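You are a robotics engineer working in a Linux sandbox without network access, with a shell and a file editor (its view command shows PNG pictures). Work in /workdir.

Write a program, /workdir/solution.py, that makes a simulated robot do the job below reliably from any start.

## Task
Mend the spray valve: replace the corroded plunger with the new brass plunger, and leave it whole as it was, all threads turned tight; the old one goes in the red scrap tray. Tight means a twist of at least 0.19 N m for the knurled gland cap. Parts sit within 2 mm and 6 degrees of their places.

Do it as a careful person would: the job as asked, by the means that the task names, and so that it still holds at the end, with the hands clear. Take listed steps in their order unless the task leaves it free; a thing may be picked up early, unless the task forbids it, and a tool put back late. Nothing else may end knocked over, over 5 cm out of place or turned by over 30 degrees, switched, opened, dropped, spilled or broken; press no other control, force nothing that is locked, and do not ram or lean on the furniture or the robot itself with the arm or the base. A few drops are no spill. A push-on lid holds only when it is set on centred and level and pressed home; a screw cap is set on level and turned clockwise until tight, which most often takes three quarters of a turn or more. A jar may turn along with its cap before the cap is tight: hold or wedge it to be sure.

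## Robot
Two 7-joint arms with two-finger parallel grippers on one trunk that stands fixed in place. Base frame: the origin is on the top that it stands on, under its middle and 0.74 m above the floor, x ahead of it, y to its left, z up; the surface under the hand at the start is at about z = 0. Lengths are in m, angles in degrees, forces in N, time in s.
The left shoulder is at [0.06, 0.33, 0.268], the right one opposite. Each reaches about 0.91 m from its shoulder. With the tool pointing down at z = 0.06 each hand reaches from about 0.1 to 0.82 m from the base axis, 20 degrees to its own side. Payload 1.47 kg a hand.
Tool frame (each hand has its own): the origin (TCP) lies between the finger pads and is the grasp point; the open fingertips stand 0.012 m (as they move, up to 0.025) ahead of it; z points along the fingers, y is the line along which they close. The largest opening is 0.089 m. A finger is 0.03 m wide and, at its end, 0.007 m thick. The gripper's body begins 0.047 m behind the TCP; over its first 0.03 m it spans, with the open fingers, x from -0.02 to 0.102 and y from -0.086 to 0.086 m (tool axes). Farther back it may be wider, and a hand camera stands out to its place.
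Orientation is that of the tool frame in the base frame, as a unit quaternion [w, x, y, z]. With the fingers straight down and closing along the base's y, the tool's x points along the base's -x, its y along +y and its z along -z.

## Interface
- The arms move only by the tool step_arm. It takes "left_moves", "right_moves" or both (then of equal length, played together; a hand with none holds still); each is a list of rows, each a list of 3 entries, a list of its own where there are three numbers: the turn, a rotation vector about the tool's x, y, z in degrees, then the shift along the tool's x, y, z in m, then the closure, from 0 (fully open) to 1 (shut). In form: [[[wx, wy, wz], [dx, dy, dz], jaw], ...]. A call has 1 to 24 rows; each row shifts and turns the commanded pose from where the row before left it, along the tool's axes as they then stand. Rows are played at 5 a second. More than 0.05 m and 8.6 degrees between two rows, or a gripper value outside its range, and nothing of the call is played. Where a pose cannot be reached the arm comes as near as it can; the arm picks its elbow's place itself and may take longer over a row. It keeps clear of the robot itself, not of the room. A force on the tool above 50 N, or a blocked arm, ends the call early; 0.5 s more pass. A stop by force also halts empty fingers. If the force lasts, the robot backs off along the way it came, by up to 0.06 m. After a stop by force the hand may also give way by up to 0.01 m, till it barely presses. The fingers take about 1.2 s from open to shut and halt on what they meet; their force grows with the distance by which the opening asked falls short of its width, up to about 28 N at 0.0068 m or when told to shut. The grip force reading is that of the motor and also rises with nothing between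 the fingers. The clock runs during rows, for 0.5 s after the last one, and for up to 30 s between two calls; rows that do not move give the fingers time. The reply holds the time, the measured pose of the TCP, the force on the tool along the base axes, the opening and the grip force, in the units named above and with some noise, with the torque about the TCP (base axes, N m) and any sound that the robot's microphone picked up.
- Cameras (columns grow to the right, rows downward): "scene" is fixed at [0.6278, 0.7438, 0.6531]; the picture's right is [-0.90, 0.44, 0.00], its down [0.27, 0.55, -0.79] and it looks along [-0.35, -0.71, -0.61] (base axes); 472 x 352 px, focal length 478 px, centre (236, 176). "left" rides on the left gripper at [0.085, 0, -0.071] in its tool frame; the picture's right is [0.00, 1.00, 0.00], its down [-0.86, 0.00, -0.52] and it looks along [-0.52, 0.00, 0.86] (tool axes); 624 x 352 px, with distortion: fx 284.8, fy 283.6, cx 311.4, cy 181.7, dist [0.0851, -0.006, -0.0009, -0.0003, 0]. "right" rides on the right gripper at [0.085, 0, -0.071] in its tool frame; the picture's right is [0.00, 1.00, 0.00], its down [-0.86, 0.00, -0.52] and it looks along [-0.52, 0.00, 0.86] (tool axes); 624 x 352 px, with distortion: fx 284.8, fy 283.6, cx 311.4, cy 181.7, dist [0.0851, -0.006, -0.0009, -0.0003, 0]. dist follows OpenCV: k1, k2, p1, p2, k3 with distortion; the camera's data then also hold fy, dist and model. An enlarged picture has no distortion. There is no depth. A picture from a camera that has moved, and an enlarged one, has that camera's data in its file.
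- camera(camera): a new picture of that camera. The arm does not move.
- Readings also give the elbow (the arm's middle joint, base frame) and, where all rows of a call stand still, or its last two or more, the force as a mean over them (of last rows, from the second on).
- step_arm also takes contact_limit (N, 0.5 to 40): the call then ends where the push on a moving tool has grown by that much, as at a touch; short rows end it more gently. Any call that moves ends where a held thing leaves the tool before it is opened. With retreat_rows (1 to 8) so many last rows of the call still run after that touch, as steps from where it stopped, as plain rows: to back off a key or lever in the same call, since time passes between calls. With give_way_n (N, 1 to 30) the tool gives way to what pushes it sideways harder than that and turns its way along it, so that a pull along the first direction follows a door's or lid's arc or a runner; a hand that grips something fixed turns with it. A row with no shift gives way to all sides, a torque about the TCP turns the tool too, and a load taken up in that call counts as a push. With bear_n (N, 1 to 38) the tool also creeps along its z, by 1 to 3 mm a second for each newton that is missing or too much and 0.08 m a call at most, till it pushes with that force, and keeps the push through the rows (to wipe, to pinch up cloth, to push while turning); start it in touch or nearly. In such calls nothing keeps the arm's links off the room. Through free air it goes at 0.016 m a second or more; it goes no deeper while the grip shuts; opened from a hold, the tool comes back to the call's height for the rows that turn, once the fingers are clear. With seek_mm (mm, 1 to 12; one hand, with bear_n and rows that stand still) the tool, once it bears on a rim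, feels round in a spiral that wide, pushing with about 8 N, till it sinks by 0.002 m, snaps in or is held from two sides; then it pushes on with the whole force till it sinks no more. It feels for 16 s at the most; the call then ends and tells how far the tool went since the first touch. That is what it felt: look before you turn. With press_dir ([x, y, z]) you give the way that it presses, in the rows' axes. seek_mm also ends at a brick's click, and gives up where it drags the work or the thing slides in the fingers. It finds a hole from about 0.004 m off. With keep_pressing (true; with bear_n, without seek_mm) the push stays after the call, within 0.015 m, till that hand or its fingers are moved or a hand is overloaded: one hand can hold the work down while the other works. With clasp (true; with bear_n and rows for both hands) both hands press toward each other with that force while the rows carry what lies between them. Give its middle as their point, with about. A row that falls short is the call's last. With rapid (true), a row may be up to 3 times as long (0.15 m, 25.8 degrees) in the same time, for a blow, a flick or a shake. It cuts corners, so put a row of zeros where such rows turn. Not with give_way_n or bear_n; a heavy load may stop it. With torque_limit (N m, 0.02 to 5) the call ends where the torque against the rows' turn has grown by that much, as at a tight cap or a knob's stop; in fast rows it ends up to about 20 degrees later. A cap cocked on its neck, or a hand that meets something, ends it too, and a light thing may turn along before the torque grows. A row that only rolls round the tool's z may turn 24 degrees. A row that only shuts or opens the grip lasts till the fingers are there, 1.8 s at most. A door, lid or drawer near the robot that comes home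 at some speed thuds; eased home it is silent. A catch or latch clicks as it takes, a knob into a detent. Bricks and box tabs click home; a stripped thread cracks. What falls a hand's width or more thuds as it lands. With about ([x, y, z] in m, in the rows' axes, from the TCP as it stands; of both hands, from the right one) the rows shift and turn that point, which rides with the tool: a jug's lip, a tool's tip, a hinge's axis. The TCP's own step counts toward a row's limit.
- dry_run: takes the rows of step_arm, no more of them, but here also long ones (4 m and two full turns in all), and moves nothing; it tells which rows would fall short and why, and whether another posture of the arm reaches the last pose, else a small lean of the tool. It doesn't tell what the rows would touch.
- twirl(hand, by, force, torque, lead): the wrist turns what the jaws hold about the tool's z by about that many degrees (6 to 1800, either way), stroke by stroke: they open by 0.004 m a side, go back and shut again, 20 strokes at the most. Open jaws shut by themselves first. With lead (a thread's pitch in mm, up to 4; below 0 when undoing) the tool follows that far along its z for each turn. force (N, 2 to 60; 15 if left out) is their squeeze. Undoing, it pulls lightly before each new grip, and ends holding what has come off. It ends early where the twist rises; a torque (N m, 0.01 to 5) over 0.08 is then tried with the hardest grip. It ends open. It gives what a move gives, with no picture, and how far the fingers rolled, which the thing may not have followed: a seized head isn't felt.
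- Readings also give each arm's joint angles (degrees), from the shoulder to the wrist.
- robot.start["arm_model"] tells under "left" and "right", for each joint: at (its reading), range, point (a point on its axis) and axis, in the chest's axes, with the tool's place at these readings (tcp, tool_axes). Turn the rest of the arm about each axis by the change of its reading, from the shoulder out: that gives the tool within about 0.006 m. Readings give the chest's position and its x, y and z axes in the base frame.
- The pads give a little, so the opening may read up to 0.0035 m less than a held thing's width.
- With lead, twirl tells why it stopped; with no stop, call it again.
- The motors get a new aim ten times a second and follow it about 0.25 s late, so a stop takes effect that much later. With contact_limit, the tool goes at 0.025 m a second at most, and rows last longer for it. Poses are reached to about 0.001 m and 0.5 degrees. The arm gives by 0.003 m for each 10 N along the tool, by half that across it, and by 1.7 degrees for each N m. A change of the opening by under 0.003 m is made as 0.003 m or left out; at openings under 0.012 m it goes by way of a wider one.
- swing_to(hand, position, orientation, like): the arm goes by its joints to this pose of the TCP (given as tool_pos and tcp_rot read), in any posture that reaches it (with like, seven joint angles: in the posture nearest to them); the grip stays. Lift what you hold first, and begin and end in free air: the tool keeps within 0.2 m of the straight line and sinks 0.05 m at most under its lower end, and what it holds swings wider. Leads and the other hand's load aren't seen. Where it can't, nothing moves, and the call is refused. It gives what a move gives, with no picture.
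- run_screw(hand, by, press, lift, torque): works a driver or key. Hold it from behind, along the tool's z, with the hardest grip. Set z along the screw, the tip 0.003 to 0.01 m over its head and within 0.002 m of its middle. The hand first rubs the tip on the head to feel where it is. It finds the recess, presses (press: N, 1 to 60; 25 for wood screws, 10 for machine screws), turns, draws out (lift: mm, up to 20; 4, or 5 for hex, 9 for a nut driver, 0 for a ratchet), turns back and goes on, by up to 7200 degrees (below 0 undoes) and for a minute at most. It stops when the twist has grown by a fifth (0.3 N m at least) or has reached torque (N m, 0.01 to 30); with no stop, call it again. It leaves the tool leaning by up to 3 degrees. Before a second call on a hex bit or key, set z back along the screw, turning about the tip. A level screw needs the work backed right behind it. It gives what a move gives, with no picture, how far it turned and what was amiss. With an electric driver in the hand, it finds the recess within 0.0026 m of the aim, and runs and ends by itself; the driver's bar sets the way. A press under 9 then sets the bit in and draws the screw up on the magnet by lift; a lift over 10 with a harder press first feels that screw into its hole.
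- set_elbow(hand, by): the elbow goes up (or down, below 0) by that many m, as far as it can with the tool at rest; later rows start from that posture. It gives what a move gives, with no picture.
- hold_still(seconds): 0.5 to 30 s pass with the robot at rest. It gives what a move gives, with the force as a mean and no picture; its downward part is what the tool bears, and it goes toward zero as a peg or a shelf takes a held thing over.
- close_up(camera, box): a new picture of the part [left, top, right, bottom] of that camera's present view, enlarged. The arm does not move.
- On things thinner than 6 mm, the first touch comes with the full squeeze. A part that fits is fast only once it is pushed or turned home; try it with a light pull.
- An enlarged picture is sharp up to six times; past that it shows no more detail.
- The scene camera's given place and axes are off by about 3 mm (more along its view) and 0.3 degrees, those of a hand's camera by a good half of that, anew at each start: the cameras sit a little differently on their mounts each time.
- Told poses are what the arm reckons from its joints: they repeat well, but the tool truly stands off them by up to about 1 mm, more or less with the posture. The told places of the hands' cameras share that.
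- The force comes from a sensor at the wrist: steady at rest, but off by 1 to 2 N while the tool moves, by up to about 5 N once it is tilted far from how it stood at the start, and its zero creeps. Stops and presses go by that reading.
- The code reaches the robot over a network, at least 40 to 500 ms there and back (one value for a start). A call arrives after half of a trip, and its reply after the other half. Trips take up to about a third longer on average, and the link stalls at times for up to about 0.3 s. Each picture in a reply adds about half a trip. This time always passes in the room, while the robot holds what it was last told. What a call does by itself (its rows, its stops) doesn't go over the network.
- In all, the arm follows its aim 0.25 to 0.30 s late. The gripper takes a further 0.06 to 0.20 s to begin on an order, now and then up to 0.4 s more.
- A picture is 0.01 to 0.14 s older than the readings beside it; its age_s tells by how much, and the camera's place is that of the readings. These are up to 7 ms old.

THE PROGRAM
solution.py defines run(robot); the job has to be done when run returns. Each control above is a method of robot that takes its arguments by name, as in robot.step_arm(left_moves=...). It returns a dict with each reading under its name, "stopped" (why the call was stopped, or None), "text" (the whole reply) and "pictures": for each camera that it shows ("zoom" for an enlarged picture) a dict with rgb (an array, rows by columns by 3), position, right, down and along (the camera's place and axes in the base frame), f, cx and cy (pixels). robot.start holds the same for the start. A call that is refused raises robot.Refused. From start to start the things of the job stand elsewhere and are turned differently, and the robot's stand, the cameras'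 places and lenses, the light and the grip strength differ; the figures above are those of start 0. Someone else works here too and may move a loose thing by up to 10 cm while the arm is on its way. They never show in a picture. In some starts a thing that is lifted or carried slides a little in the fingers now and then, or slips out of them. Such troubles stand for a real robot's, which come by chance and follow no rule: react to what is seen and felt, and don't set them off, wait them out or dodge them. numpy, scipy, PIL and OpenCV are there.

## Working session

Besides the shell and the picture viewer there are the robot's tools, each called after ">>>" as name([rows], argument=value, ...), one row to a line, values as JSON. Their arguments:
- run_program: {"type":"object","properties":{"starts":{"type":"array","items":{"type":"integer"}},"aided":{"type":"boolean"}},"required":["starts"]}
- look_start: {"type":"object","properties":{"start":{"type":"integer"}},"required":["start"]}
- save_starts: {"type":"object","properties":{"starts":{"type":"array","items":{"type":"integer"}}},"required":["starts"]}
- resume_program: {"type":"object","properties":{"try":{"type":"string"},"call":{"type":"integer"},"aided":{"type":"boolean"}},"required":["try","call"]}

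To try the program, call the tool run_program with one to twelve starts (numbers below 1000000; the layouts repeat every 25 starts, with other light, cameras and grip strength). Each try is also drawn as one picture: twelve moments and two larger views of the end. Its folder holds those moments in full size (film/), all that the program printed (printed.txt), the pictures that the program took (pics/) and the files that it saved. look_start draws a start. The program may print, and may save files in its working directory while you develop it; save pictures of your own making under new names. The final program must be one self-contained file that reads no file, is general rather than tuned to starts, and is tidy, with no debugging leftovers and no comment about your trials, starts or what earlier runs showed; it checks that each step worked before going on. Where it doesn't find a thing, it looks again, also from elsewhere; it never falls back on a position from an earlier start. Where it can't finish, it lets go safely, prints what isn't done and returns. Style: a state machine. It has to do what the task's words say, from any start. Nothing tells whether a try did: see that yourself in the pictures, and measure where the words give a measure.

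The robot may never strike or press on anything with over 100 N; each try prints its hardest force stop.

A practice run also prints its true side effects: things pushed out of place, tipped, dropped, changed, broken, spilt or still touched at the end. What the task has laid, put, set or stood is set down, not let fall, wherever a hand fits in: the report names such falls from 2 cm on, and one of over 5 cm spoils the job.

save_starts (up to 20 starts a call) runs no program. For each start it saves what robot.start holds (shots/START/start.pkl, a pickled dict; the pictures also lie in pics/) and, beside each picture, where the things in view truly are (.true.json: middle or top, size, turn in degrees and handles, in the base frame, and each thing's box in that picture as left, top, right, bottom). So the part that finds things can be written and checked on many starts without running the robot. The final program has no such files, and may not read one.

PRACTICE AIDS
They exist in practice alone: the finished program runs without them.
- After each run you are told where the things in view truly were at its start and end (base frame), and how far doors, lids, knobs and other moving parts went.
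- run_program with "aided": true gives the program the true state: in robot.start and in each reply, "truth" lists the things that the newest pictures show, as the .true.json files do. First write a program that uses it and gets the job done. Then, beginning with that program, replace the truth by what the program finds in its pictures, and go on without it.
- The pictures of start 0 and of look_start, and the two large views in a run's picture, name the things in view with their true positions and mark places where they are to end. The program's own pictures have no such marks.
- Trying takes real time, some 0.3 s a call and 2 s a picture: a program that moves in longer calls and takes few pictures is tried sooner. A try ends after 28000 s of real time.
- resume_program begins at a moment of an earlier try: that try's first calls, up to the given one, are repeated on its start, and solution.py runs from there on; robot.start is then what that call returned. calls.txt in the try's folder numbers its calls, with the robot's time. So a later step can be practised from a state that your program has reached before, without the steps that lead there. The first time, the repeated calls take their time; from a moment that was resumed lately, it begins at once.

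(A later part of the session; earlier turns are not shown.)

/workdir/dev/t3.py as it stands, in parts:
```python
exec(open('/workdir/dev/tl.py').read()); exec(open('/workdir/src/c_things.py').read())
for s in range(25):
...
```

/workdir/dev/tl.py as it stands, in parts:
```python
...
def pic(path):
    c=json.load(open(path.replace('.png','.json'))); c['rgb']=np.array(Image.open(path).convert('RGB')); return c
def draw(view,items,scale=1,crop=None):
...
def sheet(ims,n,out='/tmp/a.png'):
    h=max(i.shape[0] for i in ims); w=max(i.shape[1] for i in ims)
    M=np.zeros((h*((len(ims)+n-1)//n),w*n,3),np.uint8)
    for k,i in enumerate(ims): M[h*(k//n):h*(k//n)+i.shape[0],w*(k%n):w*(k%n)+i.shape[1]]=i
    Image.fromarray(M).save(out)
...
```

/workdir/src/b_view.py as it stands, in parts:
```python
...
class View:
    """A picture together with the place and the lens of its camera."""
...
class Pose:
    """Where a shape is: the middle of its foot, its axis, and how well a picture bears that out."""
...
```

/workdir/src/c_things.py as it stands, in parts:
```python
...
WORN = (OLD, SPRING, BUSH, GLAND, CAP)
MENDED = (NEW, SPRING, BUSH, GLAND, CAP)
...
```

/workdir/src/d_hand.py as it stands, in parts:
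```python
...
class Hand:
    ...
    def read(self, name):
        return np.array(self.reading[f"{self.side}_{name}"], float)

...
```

```bash
cd /workdir; grep -E "^(==|  #|!!)" runs/013_start1/log.txt | cut -c1-170; tail -75 runs/013_start1/log.txt | grep -v "^  #" | cut -c1-215
```

```text
== survey  5
== sight_valve  5
  # sight [0.3913 0.1382 0.0006 0.0008 0.0026] [ 0.0897 -0.0014 -0.1294 -0.0502  0.0821  0.1885 -0.0395 -0.0808 -0.0589]
== search  5
  # search [0.09, 0.1, 0.1, 0.51, 0.51]
== take_off  5
  # valve 5 [ 0.3 -0.6  0. ] 0.4217
  # grip blue push cap 0.0221 18.1
== lift_off blue push cap 5
  # hold blue push cap [-0.491  -0.      1.5907] [-0.0454  0.     -0.999 ] 0.474
  # valve 4 [ 0.2 -0.6  0. ] 0.403
== set_down blue push cap 4
  # place blue push cap [0.4711 0.4495 0.004 ] 0.0182 0.164
  # tray Tray(centre=array([0.499, 0.369, 0.004]), yaw=np.float64(58.0), size=(0.2, 0.23), score=0.5455276966094971)
  # place blue push cap [0.4661 0.4485 0.004 ] 0.02 0.1651
  # measure blue push cap [0.4 0.  0. ] 0.7433
== unscrew  4
  # valve 4 [-0.3 -0.5  0. ] 0.4218
  # grip knurled gland cap 0.0357 16.2
== lift_off knurled gland cap 4
  # hold knurled gland cap [ 0.6    -0.      2.1979] [-0.0137 -0.     -0.9999] 0.4412
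  # valve 3 [0.2 0.3 0. ] 0.4875
== set_down knurled gland cap 3
  # place knurled gland cap [0.4248 0.3446 0.004 ] 0.0199 0.112
  # tray Tray(centre=array([0.501, 0.365, 0.004]), yaw=np.float64(58.0), size=(0.2, 0.23), score=0.7934942841529846)
  # place knurled gland cap [0.4268 0.3406 0.004 ] 0.02 0.115
  # measure knurled gland cap [0.7 1.1 0. ] 0.4549
== take_off  3
  # valve 3 [0.1 0.3 0. ] 0.5413
  # grip gland bush 0.0189 18.1
== lift_off gland bush 3
  # hold gland bush [-1.7579  0.      2.1978] [-0.0316 -0.     -0.9995] 0.3352
  # valve 2 [0.2 0.5 0. ] 0.4975
== set_down gland bush 2
  # place gland bush [0.5445 0.3968 0.004 ] 0.02 0.0935
  # tray Tray(centre=array([0.5  , 0.367, 0.004]), yaw=np.float64(58.0), size=(0.2, 0.23), score=0.7914713025093079)
  # place gland bush [0.5382 0.3903 0.004 ] 0.02 0.0922
  # measure gland bush [0.6 0.  0. ] 0.5933
== take_off  2
  # valve 2 [0.2 0.4 0. ] 0.479
  # grip return spring 0.0145 16.8
== lift_off return spring 2
  # hold return spring [-1.1684 -0.     -2.9626] [ 0.2575 -0.     -0.9663] 0.4429
  # valve 1 [-0.3  0.5  0. ] 0.5141
== set_down return spring 1
  # place return spring [0.4746 0.3829 0.004 ] 0.0192 0.0625
  # tray Tray(centre=array([0.498, 0.362, 0.004]), yaw=np.float64(58.0), size=(0.2, 0.23), score=0.8451284766197205)
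  # place return spring [0.4779 0.3864 0.004 ] 0.02 0.061
  # measure return spring [0.4 0.1 0. ] 0.505
== take_off  1
  # valve 1 [0.2 0.5 0. ] 0.4942
  # grip corroded plunger 0.0076 27.6
== lift_off corroded plunger 1
  # hold corroded plunger [ 3.4796 -0.      3.6135] [-0.1574  0.     -0.9875] 0.2301
  # valve 0 [0.2 0.6 0. ] 0.4565
== set_down corroded plunger 0
  # place corroded plunger [ 0.1761 -0.0098  0.004 ] 0.02 0.065
  # tray Tray(centre=array([ 0.17 , -0.027,  0.004]), yaw=np.float64(44.0), size=(0.13, 0.16), score=0.9609168171882629)
  # place corroded plunger [ 0.1769 -0.0342  0.004 ] 0.02 0.065
  # measure corroded plunger [-0.8  0.6  0. ] 0.6412
== pick_up  0
  # measure new brass plunger [-0.2  0.5  0. ] 0.6745
  # grip new brass plunger 0.0076 28.0
  # hold new brass plunger [-3.1004 -0.      3.4727] [-0.0419  0.     -0.9991] 0.4462
== put_on new brass plunger 0
  # valve 0 [0.2 0.4 0. ] 0.4817
  # hold new brass plunger [-5.3    -0.      6.7985] [ 0.0097  0.     -1.    ] 0.3196
  # seated new brass plunger [ 0.5022 -0.5977 -1.1   ]
  # valve 1 [0.1 0.3 0. ] 0.5102
== pick_up  1
  # measure return spring [0.3 0.2 0. ] 0.5023
  # grip return spring 0.0145 16.9
  # hold return spring [-0.9916 -0.     -1.8503] [ 0.1667  0.     -0.986 ] 0.4236
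== put_on return spring 1
  # valve 1 [0.1 0.4 0. ] 0.5062
  # hold return spring [ 2.9516 -0.     -6.3025] [ 0.3022 -0.     -0.9533] 0.4819
  # seated return spring [ 0.4022 -0.0977  0.2   ]
  # valve 2 [-0.2  0.3  0. ] 0.4667
== pick_up  2
  # measure gland bush [0.3 0.  0. ] 0.5608
  # grip gland bush 0.0189 18.3
  # hold gland bush [ 3.3313 -0.     -3.4122] [-0.0736  0.     -0.9973] 0.2577
== put_on gland bush 2
  # valve 2 [0.5 0.6 0. ] 0.4808
  # hold gland bush [-0.3579 -0.      0.3978] [-0.0316 -0.     -0.9995] 0.2151
  # seated gland bush [ 0.8022 -0.0977  0.2   ]
  # valve 3 [-0.1 -0.2  0. ] 0.4742
== pick_up  3
  # measure knurled gland cap [0.4 0.  0. ] 0.4361
  # grip knurled gland cap 0.0352 16.9
  # hold knurled gland cap [-1.4    -0.      0.7979] [-0.0137 -0.     -0.9999] 0.3697
== put_on knurled gland cap 3
  # valve 3 [-0.4 -0.2  0. ] 0.4374
  # hold knurled gland cap [-1.8     0.      1.7979] [-0.0137  0.     -0.9999] 0.3563
  # seated knurled gland cap [ 0.1022  0.7023 -0.5   ]
== tighten knurled gland cap 4
  # valve 4 [0.6 0.4 0. ] 0.4504
== pick_up  4
  # measure blue push cap [0.3 0.  0. ] 0.734
  # grip blue push cap 0.0221 18.8
  # hold blue push cap [ 4.4424 -0.     -1.4728] [-0.1269  0.     -0.9919] 0.5077
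== put_on blue push cap 4
  # valve 4 [ 0.3 -0.2  0. ] 0.3757
  # hold blue push cap [ 0.2726 -0.      0.4516] [ 0.1808 -0.     -0.9835] 0.3483
  # seated blue push cap [ 0.6022 -0.2977 11.5   ]
!! put_on: the blue push cap does not go home
      T knurled gland cap [0.392, 0.137, 0.103] 0 -41.0
176 step_ l 5 {'contact_limit': 3} t270.5/524 [0.3914, 0.1389, 0.124] F [1.0, -0.2, -2.4] T 0.02 op 0.0347 14.7 J [27, -7, 3, 144, 0, 44, 128] STOP stopped in row 4 (left hand): the force on the tool changed by as m
      T new brass plunger [0.391, 0.137, 0.101] 0 -122.0
      T gland bush [0.391, 0.137, 0.107] 0 -150.0
      T knurled gland cap [0.392, 0.138, 0.1] 0 -37.0
== tighten knurled gland cap 4
177 step_ l 11 {'torque_limit': 0.08} t273.4/531 [0.3902, 0.1371, 0.123] F [-2.8, -2.2, 0.3] T 0.05 op 0.0347 15.3 J [41, -7, -11, 144, -2, 44, -127]  
      T knurled gland cap [0.392, 0.138, 0.099] 0 67.0
178 step_ l 12  t277.1/536 [0.3922, 0.1385, 0.1234] F [0.1, 0.0, 0.1] T 0.02 op 0.0444 0.1 J [20, -7, 10, 144, 2, 44, 127]  
179 step_ l 1  t279.0/539 [0.3917, 0.1389, 0.1232] F [-2.4, 1.0, 1.6] T 0.01 op 0.0361 16.6 J [20, -7, 10, 144, 2, 44, 126]  
180 step_ l 11 {'torque_limit': 0.08} t283.1/549 [0.3904, 0.1371, 0.1224] F [-4.7, -1.5, 1.9] T 0.04 op 0.0361 16.7 J [35, -7, -5, 144, 0, 43, -128]  
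      T knurled gland cap [0.392, 0.138, 0.098] 0 170.0
181 step_ l 12  t287.0/554 [0.3922, 0.1383, 0.1218] F [0.1, 0.0, 0.1] T 0.01 op 0.0437 0.1 J [16, -7, 14, 144, 3, 43, 126]  
182 step_ l 1  t289.1/557 [0.3914, 0.138, 0.1217] F [-0.3, -0.1, 0.1] T 0.01 op 0.0352 16.5 J [16, -7, 14, 144, 3, 43, 126]  
183 step_ l 11 {'torque_limit': 0.08} t292.8/567 [0.3913, 0.1375, 0.1207] F [-1.1, -2.3, 0.5] T 0.03 op 0.0347 15.9 J [31, -7, -1, 144, 0, 43, -128]  
      T knurled gland cap [0.392, 0.138, 0.097] 0 -84.0
184 step_ l 12  t296.3/571 [0.3919, 0.1386, 0.1209] F [0.3, -0.1, -0.1] T 0.01 op 0.0444 0.0 J [12, -7, 18, 144, 3, 43, 126]  
185 step_ l 1  t298.1/574 [0.3914, 0.1388, 0.1208] F [-3.1, 1.0, 1.3] T 0.01 op 0.0361 16.4 J [12, -7, 18, 144, 3, 43, 126]  
186 step_ l 11 {'torque_limit': 0.08} t301.8/585 [0.3907, 0.1373, 0.1197] F [-2.4, -2.9, 0.6] T 0.04 op 0.0361 16.5 J [29, -7, 1, 144, 0, 43, -129]  
      T knurled gland cap [0.392, 0.138, 0.096] 0 19.0
187 step_ l 12  t305.6/590 [0.3919, 0.1386, 0.1195] F [0.3, 0.1, 0.1] T -0.01 op 0.0437 0.0 J [11, -7, 19, 144, 3, 43, 125]  
188 step_ l 1  t307.7/594 [0.3914, 0.1386, 0.1195] F [-2.8, 1.0, 1.3] T -0.02 op 0.0352 16.8 J [11, -7, 19, 144, 3, 43, 125]  
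189 step_ l 11 {'torque_limit': 0.08} t311.8/606 [0.3909, 0.1374, 0.1186] F [-2.1, -3.3, 0.3] T 0.04 op 0.0347 15.1 J [27, -7, 3, 144, 1, 43, -129]  
      T knurled gland cap [0.392, 0.138, 0.094] 0 127.0
190 step_ l 12  t315.9/611 [0.3924, 0.1386, 0.1186] F [0.3, 0.1, 0.1] T 0.0 op 0.0444 0.1 J [10, -7, 20, 144, 4, 42, 125]  
191 step_ l 1  t317.7/613 [0.3915, 0.1384, 0.1186] F [-0.2, 0.0, 0.1] T -0.01 op 0.0361 16.7 J [10, -7, 20, 144, 4, 43, 125]  
192 step_ l 24 {'torque_limit': 0.08} t327.4/647 [0.3921, 0.1372, 0.118] F [0.3, -0.4, 0.2] T -0.08 op 0.0361 17.0 J [19, -7, 11, 144, 2, 42, -16] STOP stopped in row 24 (left hand): the torque grew by the amount as
      T knurled gland cap [0.392, 0.138, 0.094] 0 -15.0
193 step_ l 11  t330.3/651 [0.392, 0.1374, 0.1178] F [0.4, 0.0, 0.1] T 0.01 op 0.0437 0.1 J [14, -7, 16, 144, 3, 43, 58]  
194 step_ l 1  t332.2/655 [0.3919, 0.1376, 0.1177] F [0.2, 0.1, 0.3] T 0.02 op 0.0347 17.0 J [14, -7, 16, 144, 3, 43, 58]  
195 step_ l 1  t333.1/657 [0.3919, 0.1376, 0.1177] F [0.3, 0.0, 0.2] T 0.13 op 0.0347 17.1 J [14, -7, 16, 144, 3, 43, 57]  
196 step_ l 1  t334.0/659 [0.3919, 0.1376, 0.1177] F [0.4, -0.1, 0.2] T 0.14 op 0.0347 16.3 J [14, -7, 16, 144, 3, 43, 55]  
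      T knurled gland cap [0.392, 0.138, 0.094] 0 -19.0
197 step_ l 1  t334.9/662 [0.3919, 0.1376, 0.1177] F [0.3, -0.1, 0.3] T 0.17 op 0.0347 16.3 J [14, -7, 16, 144, 3, 43, 53]  
198 step_ l 1  t335.8/664 [0.3919, 0.1376, 0.1177] F [0.5, -0.1, 0.4] T 0.19 op 0.0347 17.0 J [15, -7, 16, 144, 3, 43, 51]  
199 step_ l 1  t336.7/667 [0.392, 0.1376, 0.1177] F [0.5, -0.1, 0.0] T 0.22 op 0.0347 16.6 J [15, -7, 15, 144, 3, 43, 49]  
      T knurled gland cap [0.392, 0.138, 0.094] 0 -24.0
200 step_ l 1  t337.6/669 [0.3921, 0.1376, 0.1177] F [0.4, 0.0, 0.1] T 0.25 op 0.0347 16.5 J [15, -7, 15, 144, 3, 42, 47]  
201 step_ l 1  t338.5/672 [0.3921, 0.1376, 0.1177] F [0.3, 0.0, 0.2] T 0.27 op 0.0347 16.9 J [15, -7, 15, 144, 3, 42, 45]  
      T knurled gland cap [0.392, 0.138, 0.094] 0 -28.0
202 step_ l 1  t339.4/674 [0.3921, 0.1376, 0.1176] F [0.4, -0.3, 0.1] T 0.28 op 0.0347 16.9 J [15, -7, 15, 144, 2, 42, 43]  
203 step_ l 1  t340.3/677 [0.3922, 0.1376, 0.1176] F [0.2, -0.2, 0.1] T 0.32 op 0.0347 17.4 J [15, -7, 15, 144, 2, 42, 41]  
204 step_ l 1  t341.6/679 [0.392, 0.1376, 0.1175] F [0.2, 0.1, -0.1] T 0.01 op 0.0497 0.2 J [15, -7, 15, 144, 2, 42, 40]  
205 step_ l 2  t342.7/681 [0.3915, 0.1374, 0.1851] F [0.0, 0.2, 0.3] T 0.01 op 0.0497 0.0 J [15, -14, 14, 139, 4, 55, 39]  
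206 close_up left
== pick_up  4
207 step_ l 13  t347.0/687 [0.4641, 0.4492, 0.0716] F [0.2, 0.4, 0.1] T 0.0 op 0.0357 0.1 J [2, 7, -18, 138, 4, 35, -52]  
208 close_up left
209 step_ l 1  t348.3/690 [0.4652, 0.4494, 0.0525] F [0.4, 0.1, 0.2] T 0.02 op 0.0357 0.0 J [1, 10, -17, 139, 6, 32, -53]  
210 step_ l 1 {'contact_limit': 5} t349.9/692 [0.4643, 0.4497, 0.0313] F [0.2, 0.2, 0.1] T 0.01 op 0.0357 0.1 J [0, 13, -16, 139, 8, 29, -55]  
211 step_ l 1  t351.4/694 [0.4643, 0.4497, 0.0313] F [0.2, 0.2, 0.2] T 0.01 op 0.0221 18.8 J [0, 13, -16, 139, 8, 29, -55]  
212 step_ l 1  t352.2/695 [0.4643, 0.4492, 0.0508] F [0.5, 0.3, -0.2] T 0.0 op 0.0221 18.8 J [1, 10, -17, 139, 6, 32, -53]  
      T blue push cap [0.467, 0.448, 0.033] 0 -59.0
213 close_up left
== put_on blue push cap 4
214 step_ l 13  t356.1/704 [0.3915, 0.1376, 0.1772] F [0.2, 0.2, -0.1] T 0.01 op 0.0221 18.0 J [19, -13, 10, 139, 3, 54, -5]  
      T blue push cap [0.394, 0.136, 0.159] 0 -59.0
215 close_up left
216 close_up left
217 step_ l 1  t357.9/711 [0.391, 0.1382, 0.165] F [0.3, 0.3, 0.1] T 0.01 op 0.0221 18.6 J [19, -12, 10, 141, 3, 51, -5]  
      T blue push cap [0.394, 0.137, 0.147] 0 -59.0
218 step_ l 4 {'contact_limit': 4} t359.3/714 [0.3909, 0.1383, 0.1591] F [0.1, 0.2, 0.4] T 0.01 op 0.0221 18.9 J [19, -12, 11, 141, 3, 50, -5] STOP stopped in row 4 (left hand): the force on the tool changed by as m
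      T new brass plunger [0.392, 0.137, 0.101] 0 -122.0
      T blue push cap [0.394, 0.137, 0.141] 0 -59.0
219 step_ l 11 {'contact_limit': 8} t360.9/718 [0.3919, 0.1379, 0.159] F [0.3, 0.1, 0.4] T 0.02 op 0.0221 18.8 J [19, -11, 11, 141, 3, 50, -5] STOP stopped in row 5 (left hand): the force on the tool changed by as m
      T blue push cap [0.395, 0.136, 0.141] 2 -59.0
!! put_on: the blue push cap does not go home
```

```bash
cd /workdir && cat > dev/t4.py <<'E'
exec(open('/workdir/dev/tl.py').read()); exec(open('/workdir/src/c_things.py').read())
import re
run=sys.argv[1]; d=glob.glob(f'/workdir/runs/{run}*')[0]
L=open(d+'/log.txt').read().split('\n'); parts={p.name:p for p in WORN+MENDED}
off=None; n=None; ims=[]
for l in L:
    m=re.match(r'(\d+) close_up',l)
    if m: n=int(m.group(1))
    if l.startswith('  # sight'): off=np.array([float(x) for x in l.split('[')[1].split(']')[0].split()])[2:]
    if l.startswith('  # hold'):
        part=parts[l[9:l.index(' [')]]; p=pic(d+'/pics/%03d_zoom.png'%n); v0=View(p); v=View(p,offset=off)
        a=np.degrees(np.arctan2(0.5183,0.8552)); Rt=np.array([-0.8552*v.axes[1]-0.5183*v.axes[2],v.axes[0],-0.5183*v.axes[1]+0.8552*v.axes[2]]).T
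        tcp=v0.eye-Rt@[0.085,0,-0.071]
        g=Pose(tcp+Rt[:,2]*part.grip,-Rt[:,2])
        ims.append(draw(v,[(part.shape,g)],1,(312,352)))
sheet(ims,6)
E
python3 dev/t4.py 013
```

```text
Traceback (most recent call last):
  File "/workdir/dev/t4.py", line 11, in <module>
    part=parts[l[9:l.index(' [')]]; p=pic(d+'/pics/%03d_zoom.png'%n); v0=View(p); v=View(p,offset=off)
                                      ~~~^^^^^^^^^^^^^^^^^^^^^^^^^^^
  File "<string>", line 6, in pic
FileNotFoundError: [Errno 2] No such file or directory: '/workdir/runs/013_start1/pics/019_zoom.json'
```

View /tmp/a.png

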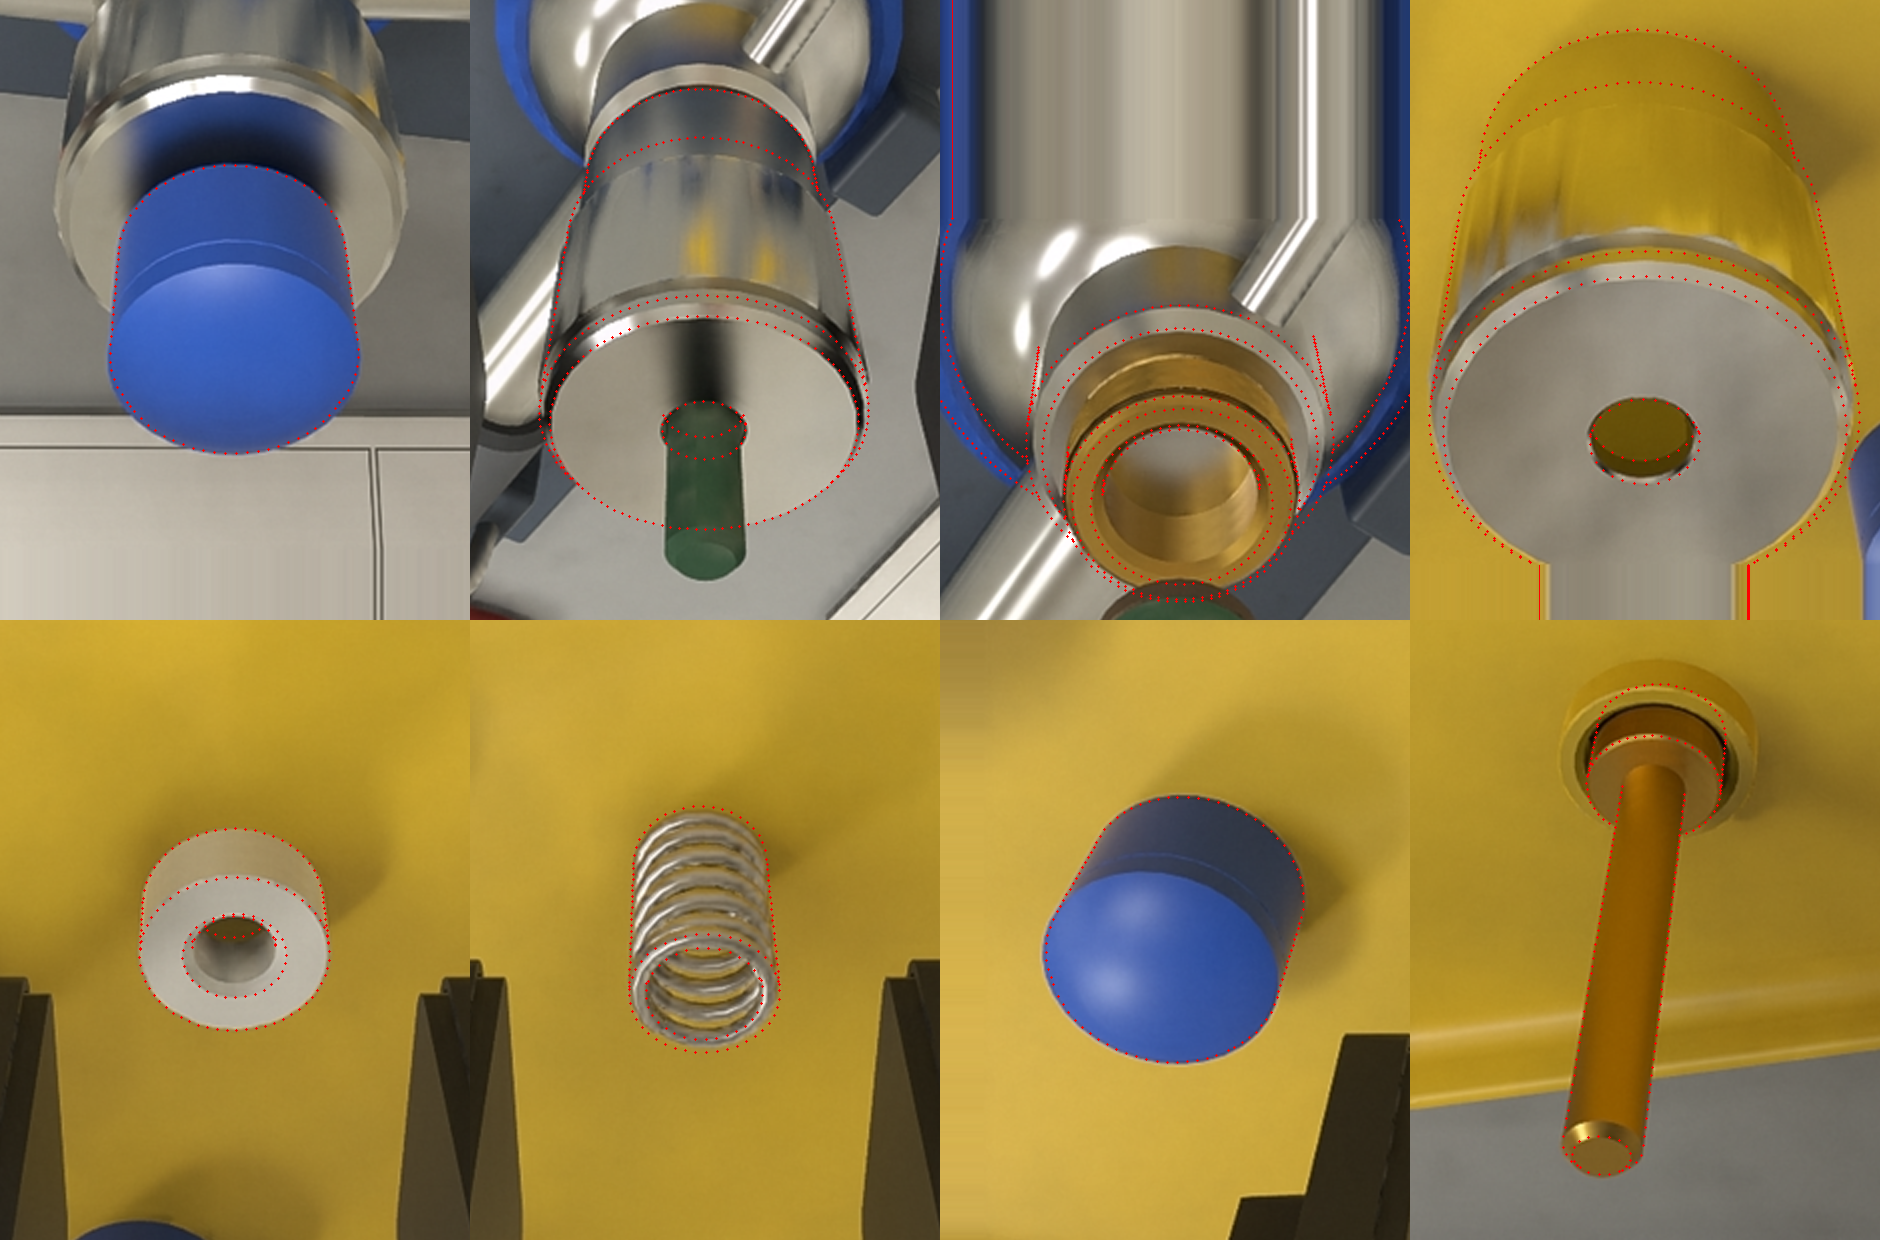

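```bash
cd /workdir && ls runs/013_start1 runs/013_start1/pics | tr '\n' ' '; echo; head -12 runs/013_start1/calls.txt | cut -c1-120; grep -E "^[0-9]+ (close_up|camera)" runs/013_start1/log.txt | cut -d' ' -f1 | tr '\n' ' '
```

```text
runs/013_start1: calls.txt film film.png log.txt pics printed.txt solution.py  runs/013_start1/pics: 000_left.json 000_left.png 000_right.json 000_right.png 000_scene.json 000_scene.png 004_left.json 004_left.png 006_zoom.json 006_zoom.png 008_zoom.json 008_zoom.png 011_zoom.json 011_zoom.png 013_left.json 013_left.png 016_zoom.json 016_zoom.png 023_zoom.json 023_zoom.png 024_zoom.json 024_zoom.png 027_left.json 027_left.png 034_zoom.json 034_zoom.png 037_zoom.json 037_zoom.png 071_zoom.json 071_zoom.png 072_zoom.json 072_zoom.png 074_left.json 074_left.png 081_zoom.json 081_zoom.png 084_zoom.json 084_zoom.png 090_zoom.json 090_zoom.png 091_zoom.json 091_zoom.png 094_left.json 094_left.png 101_zoom.json 101_zoom.png 104_zoom.json 104_zoom.png 110_zoom.json 110_zoom.png 111_zoom.json 111_zoom.png 114_left.json 114_left.png 121_zoom.json 121_zoom.png 123_zoom.json 123_zoom.png 130_zoom.json 130_zoom.png 131_zoom.json 131_zoom.png 133_left.json 133_left.png 140_zoom.json 140_zoom.png 143_zoom.json 143_zoom.png 148_zoom.json 148_zoom.png 150_zoom.json 150_zoom.png 152_zoom.json 152_zoom.png 158_zoom.json 158_zoom.png 161_zoom.json 161_zoom.png 166_zoom.json 166_zoom.png 168_zoom.json 168_zoom.png 169_zoom.json 169_zoom.png 176_zoom.json 176_zoom.png 178_zoom.json 178_zoom.png 184_zoom.json 184_zoom.png 186_zoom.json 186_zoom.png 187_zoom.json 187_zoom.png 194_zoom.json 194_zoom.png 196_zoom.json 196_zoom.png 202_zoom.json 202_zoom.png 204_zoom.json 204_zoom.png 205_zoom.json 205_zoom.png 242_zoom.json 242_zoom.png 245_zoom.json 245_zoom.png 250_zoom.json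 250_zoom.png 252_zoom.json 252_zoom.png 253_zoom.json 253_zoom.png 
1 4.9 s swing_to
2 7.5 s swing_to
3 7.6 s camera
4 9.0 s step_arm
5 9.2 s close_up
6 11.2 s step_arm
7 11.3 s close_up
8 13.3 s step_arm
9 13.4 s close_up
10 16.8 s step_arm
11 17.0 s camera
12 23.1 s step_arm
3 5 7 9 11 13 19 20 22 28 30 55 56 58 64 66 72 73 75 81 83 89 90 92 98 100 106 107 109 115 117 122 124 125 131 133 138 140 141 147 149 154 156 157 163 165 170 172 173 206 208 213 215 216 
```

```bash
cd /workdir && python3 - <<'E'
s=open('dev/t4.py').read()
s=s.replace("off=None; n=None; ims=[]","off=None; n=-1; ims=[]; files=[f for f in sorted(glob.glob(d+'/pics/*.png'),key=lambda f:int(f.split('/')[-1].split('_')[0])) if '/000_' not in f]")
s=s.replace("""m=re.match(r'(\\d+) close_up',l)
    if m: n=int(m.group(1))""","""m=re.match(r'(\\d+) (close_up|camera)',l)
    if m: n+=1""").replace("pic(d+'/pics/%03d_zoom.png'%n)","pic(files[n])")
open('dev/t4.py','w').write(s)
E
python3 dev/t4.py 013
```

```text
(no output)
```

View /tmp/a.png

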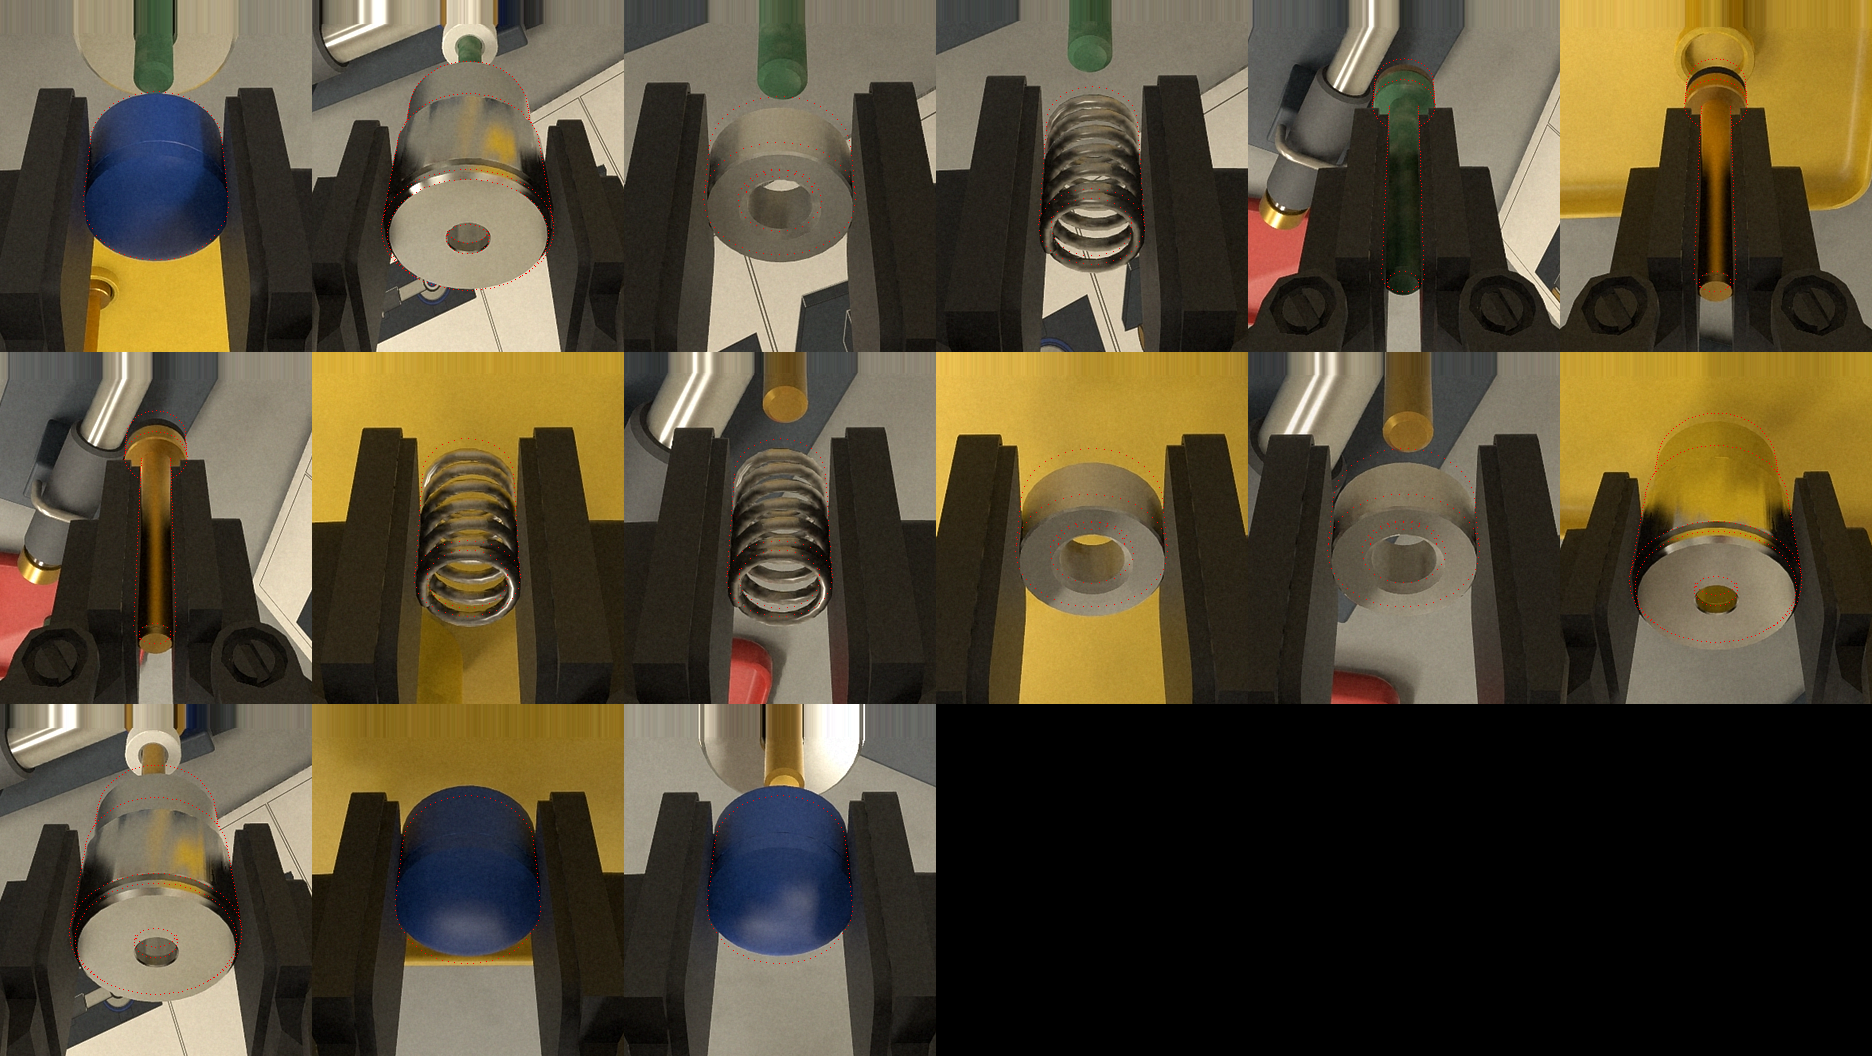

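```bash
cd /workdir && grep -E "^192 " runs/013_start1/log.txt | cut -c150-; sed -n '/^== take_off  3/,/^== take_off  2/p' runs/013_start1/log.txt | cut -c1-150;  sed -n '/^== pick_up  2/,/^== pick_up  3/p' runs/013_start1/log.txt | cut -c1-150; sed -n '/^== unscrew/,/^== lift_off/p' runs/013_start1/log.txt | tail -22 | cut -c1-150
```

```text
OP stopped in row 24 (left hand): the torque grew by the amount asked; the commanded pose is now the measured one
== take_off  3
65 step_ l 9  t119.1/236 [0.3913, 0.138, 0.1848] F [0.1, -0.2, 0.0] T 0.01 op 0.0324 0.1 J [36, -14, -5, 139, -2, 55, 129]  
66 close_up left
  # valve 3 [0.1 0.3 0. ] 0.5413
67 step_ l 2  t120.6/240 [0.3915, 0.1383, 0.1417] F [0.2, -0.1, 0.1] T 0.02 op 0.0324 0.0 J [35, -10, -5, 142, -1, 47, 129]  
68 step_ l 1 {'contact_limit': 5} t121.8/241 [0.3914, 0.1382, 0.1292] F [0.1, 0.0, 0.1] T 0.02 op 0.0324 0.0 J [35, -8, -5, 144, -1, 44, 129]  
69 step_ l 1  t123.1/243 [0.3914, 0.1382, 0.1293] F [0.0, 0.0, 0.4] T 0.02 op 0.0189 18.1 J [35, -8, -5, 144, -1, 44, 129]  
  # grip gland bush 0.0189 18.1
== lift_off gland bush 3
70 step_ l 1 {'contact_limit': 15} t124.1/245 [0.3913, 0.1384, 0.1371] F [0.3, 0.0, 0.1] T 0.01 op 0.0189 18.0 J [35, -9, -5, 143, -1, 46, 129]  
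      T gland bush [0.392, 0.138, 0.114] 0 -148.0
71 step_ l 1  t125.1/247 [0.3914, 0.1385, 0.1773] F [0.1, 0.0, 0.0] T 0.02 op 0.0189 17.9 J [35, -13, -5, 140, -1, 54, 129]  
      T return spring [0.392, 0.137, 0.091] 0 -148.0
      T gland bush [0.392, 0.138, 0.155] 0 -148.0
72 close_up left
      T gland bush [0.392, 0.138, 0.154] 0 -148.0
  # hold gland bush [-1.7579  0.      2.1978] [-0.0316 -0.     -0.9995] 0.3352
73 close_up left
  # valve 2 [0.2 0.5 0. ] 0.4975
== set_down gland bush 2
  # place gland bush [0.5445 0.3968 0.004 ] 0.02 0.0935
74 step_ l 10  t129.3/257 [0.5454, 0.3963, 0.1771] F [0.4, -0.1, 0.1] T 0.01 op 0.0189 18.2 J [16, 7, -24, 117, 3, 56, 86]  
      T gland bush [0.546, 0.396, 0.155] 0 -150.0
75 camera left
      T gland bush [0.546, 0.396, 0.154] 0 -150.0
  # tray Tray(centre=array([0.5  , 0.367, 0.004]), yaw=np.float64(58.0), size=(0.2, 0.23), score=0.7914713025093079)
  # place gland bush [0.5382 0.3903 0.004 ] 0.02 0.0922
76 step_ l 4  t132.5/265 [0.5384, 0.3901, 0.0514] F [0.2, 0.0, 0.1] T 0.02 op 0.0189 17.8 J [16, 20, -24, 125, 14, 37, 79]  
      T gland bush [0.539, 0.39, 0.028] 0 -150.0
77 step_ l 1 {'contact_limit': 4} t133.8/267 [0.5385, 0.3904, 0.0344] F [0.1, 0.1, 0.0] T 0.01 op 0.0189 18.1 J [15, 22, -22, 126, 15, 35, 78]  
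      T gland bush [0.539, 0.39, 0.012] 0 -150.0
78 step_ l 4 {'contact_limit': 2.5} t135.6/271 [0.5391, 0.3905, 0.0312] F [0.0, 0.1, 0.5] T 0.02 op 0.0189 18.0 J [15, 23, -22, 125, 16, 34, 77] STOP 
      T gland bush [0.539, 0.39, 0.009] 0 -150.0
79 step_ l 1  t136.8/273 [0.5391, 0.3905, 0.0311] F [0.1, 0.0, 0.0] T 0.01 op 0.0331 0.1 J [15, 23, -22, 125, 16, 34, 77]  
80 step_ l 1  t137.7/274 [0.5386, 0.3896, 0.0632] F [0.2, 0.0, 0.0] T 0.01 op 0.0331 0.0 J [17, 18, -24, 125, 12, 38, 80]  
81 close_up left
  # measure gland bush [0.6 0.  0. ] 0.5933
== take_off  2
== pick_up  2
148 step_ l 12  t230.5/441 [0.5399, 0.3906, 0.063] F [0.2, 0.1, 0.5] T 0.01 op 0.0324 0.0 J [19, 19, -26, 125, 14, 39, 39]  
149 close_up left
  # measure gland bush [0.3 0.  0. ] 0.5608
150 step_ l 1  t231.9/444 [0.5402, 0.3907, 0.0435] F [0.2, 0.0, 0.2] T 0.02 op 0.0324 0.0 J [18, 22, -25, 125, 16, 36, 38]  
151 step_ l 1 {'contact_limit': 5} t233.1/446 [0.5403, 0.3908, 0.0317] F [0.0, 0.2, 0.2] T 0.02 op 0.0324 0.0 J [17, 23, -24, 125, 17, 35, 37]  
152 step_ l 1  t234.4/448 [0.5403, 0.3908, 0.0316] F [0.1, 0.2, 0.3] T 0.02 op 0.0189 18.3 J [17, 23, -24, 125, 17, 35, 37]  
  # grip gland bush 0.0189 18.3
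153 step_ l 1  t235.3/450 [0.5398, 0.3898, 0.0518] F [0.3, 0.0, 0.0] T 0.01 op 0.0189 18.3 J [18, 21, -26, 125, 15, 37, 38]  
      T gland bush [0.539, 0.389, 0.029] 0 -150.0
154 close_up left
  # hold gland bush [ 3.3313 -0.     -3.4122] [-0.0736  0.     -0.9973] 0.2577
== put_on gland bush 2
155 step_ l 13  t239.2/458 [0.3914, 0.1384, 0.1772] F [0.4, 0.1, -0.1] T 0.0 op 0.0189 18.2 J [36, -13, -6, 139, -2, 54, 87]  
      T gland bush [0.391, 0.137, 0.154] 0 -150.0
156 close_up left
  # valve 2 [0.5 0.6 0. ] 0.4808
157 close_up left
  # hold gland bush [-0.3579 -0.      0.3978] [-0.0316 -0.     -0.9995] 0.2151
158 step_ l 1  t241.2/464 [0.3914, 0.1385, 0.1655] F [0.1, 0.0, 0.1] T 0.02 op 0.0189 17.8 J [36, -12, -6, 140, -1, 52, 87]  
      T gland bush [0.391, 0.137, 0.142] 0 -150.0
159 step_ l 9 {'contact_limit': 4} t243.7/468 [0.392, 0.1382, 0.1315] F [0.2, 0.3, 0.3] T 0.02 op 0.0189 18.5 J [36, -8, -6, 143, -1, 45, 87]  
      T gland bush [0.391, 0.137, 0.109] 0 -150.0
160 step_ l 5 {'contact_limit': 3} t245.1/471 [0.3921, 0.1381, 0.1297] F [0.3, 0.2, 0.7] T 0.02 op 0.0189 17.9 J [36, -8, -6, 143, -1, 45, 87] STOP st
      T gland bush [0.391, 0.137, 0.107] 0 -150.0
  # seated gland bush [ 0.8022 -0.0977  0.2   ]
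161 step_ l 1  t246.4/473 [0.3921, 0.1382, 0.1297] F [0.3, 0.2, 0.2] T 0.02 op 0.0331 0.0 J [36, -8, -6, 143, -1, 45, 87]  
162 step_ l 2  t247.6/474 [0.3918, 0.1382, 0.1856] F [0.2, -0.1, 0.0] T 0.02 op 0.0331 0.0 J [35, -14, -5, 139, -1, 55, 87]  
163 close_up left
  # valve 3 [-0.1 -0.2  0. ] 0.4742
== pick_up  3
38 step_ l 12  t68.1/129 [0.3911, 0.1388, 0.1202] F [0.4, -0.1, -0.1] T 0.01 op 0.0437 0.1 J [61, -8, -31, 144, -6, 43, -124]  
39 step_ l 1  t70.0/132 [0.3916, 0.1377, 0.1201] F [2.9, -1.6, 0.0] T 0.0 op 0.0347 16.5 J [61, -8, -31, 144, -6, 43, -124]  
40 step_ l 11  t72.9/140 [0.3915, 0.1375, 0.1215] F [1.5, -4.1, 0.0] T -0.04 op 0.0347 16.5 J [41, -7, -10, 144, -2, 43, 129]  
      T knurled gland cap [0.392, 0.138, 0.097] 0 -128.0
41 step_ l 12  t76.6/145 [0.391, 0.1384, 0.1216] F [0.1, -0.1, 0.0] T -0.01 op 0.0444 0.2 J [58, -8, -28, 144, -5, 43, -124]  
42 step_ l 1  t78.7/149 [0.3914, 0.1375, 0.1218] F [-1.7, -2.3, 2.4] T 0.03 op 0.0361 16.9 J [58, -8, -28, 144, -5, 43, -124]  
43 step_ l 11  t81.5/157 [0.3915, 0.1379, 0.1228] F [0.3, -0.9, 0.4] T 0.0 op 0.0361 17.0 J [38, -7, -8, 144, -2, 43, 129]  
      T knurled gland cap [0.392, 0.138, 0.098] 0 128.0
44 step_ l 12  t84.8/161 [0.3915, 0.1386, 0.1226] F [0.2, -0.2, 0.0] T 0.0 op 0.0437 0.0 J [57, -8, -27, 144, -5, 43, -124]  
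45 step_ l 1  t86.9/165 [0.3919, 0.1376, 0.1227] F [2.6, -1.8, -0.2] T 0.02 op 0.0347 16.9 J [57, -8, -27, 144, -5, 43, -124]  
46 step_ l 11  t89.8/173 [0.3917, 0.1374, 0.1238] F [1.7, -3.7, -0.6] T -0.03 op 0.0347 16.7 J [37, -7, -7, 144, -1, 44, 129]  
      T knurled gland cap [0.392, 0.138, 0.099] 0 24.0
47 step_ l 3 {'contact_limit': 5} t91.0/176 [0.3917, 0.1374, 0.1238] F [0.4, -0.7, 0.3] T 0.04 op 0.0347 16.2 J [37, -7, -7, 144, -1, 44, 129] STOP st
48 step_ l 1  t91.9/178 [0.3916, 0.1374, 0.1238] F [1.7, -3.6, 0.1] T 0.04 op 0.0347 16.4 J [37, -7, -7, 144, -1, 44, 129]  
49 step_ l 12  t95.2/183 [0.3913, 0.1385, 0.1232] F [0.1, -0.3, 0.1] T 0.0 op 0.0444 0.0 J [55, -8, -25, 144, -5, 44, -125]  
50 step_ l 1  t97.3/187 [0.3916, 0.1377, 0.1238] F [1.5, -4.0, 0.0] T 0.02 op 0.0361 16.8 J [55, -8, -25, 144, -5, 43, -124]  
51 step_ l 11  t100.2/195 [0.3916, 0.138, 0.1245] F [0.3, -0.8, 0.2] T 0.01 op 0.0361 17.0 J [36, -8, -6, 144, -1, 44, 129]  
      T knurled gland cap [0.392, 0.138, 0.1] 0 -81.0
52 step_ l 3 {'contact_limit': 5} t101.5/198 [0.391, 0.1383, 0.1287] F [0.0, 0.0, -1.3] T 0.01 op 0.0361 16.6 J [36, -8, -6, 144, -1, 44, 129]  
      T knurled gland cap [0.391, 0.138, 0.104] 0 -81.0
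      T corroded plunger [0.392, 0.138, 0.101] 1 -148.0
== lift_off knurled gland cap 4
```

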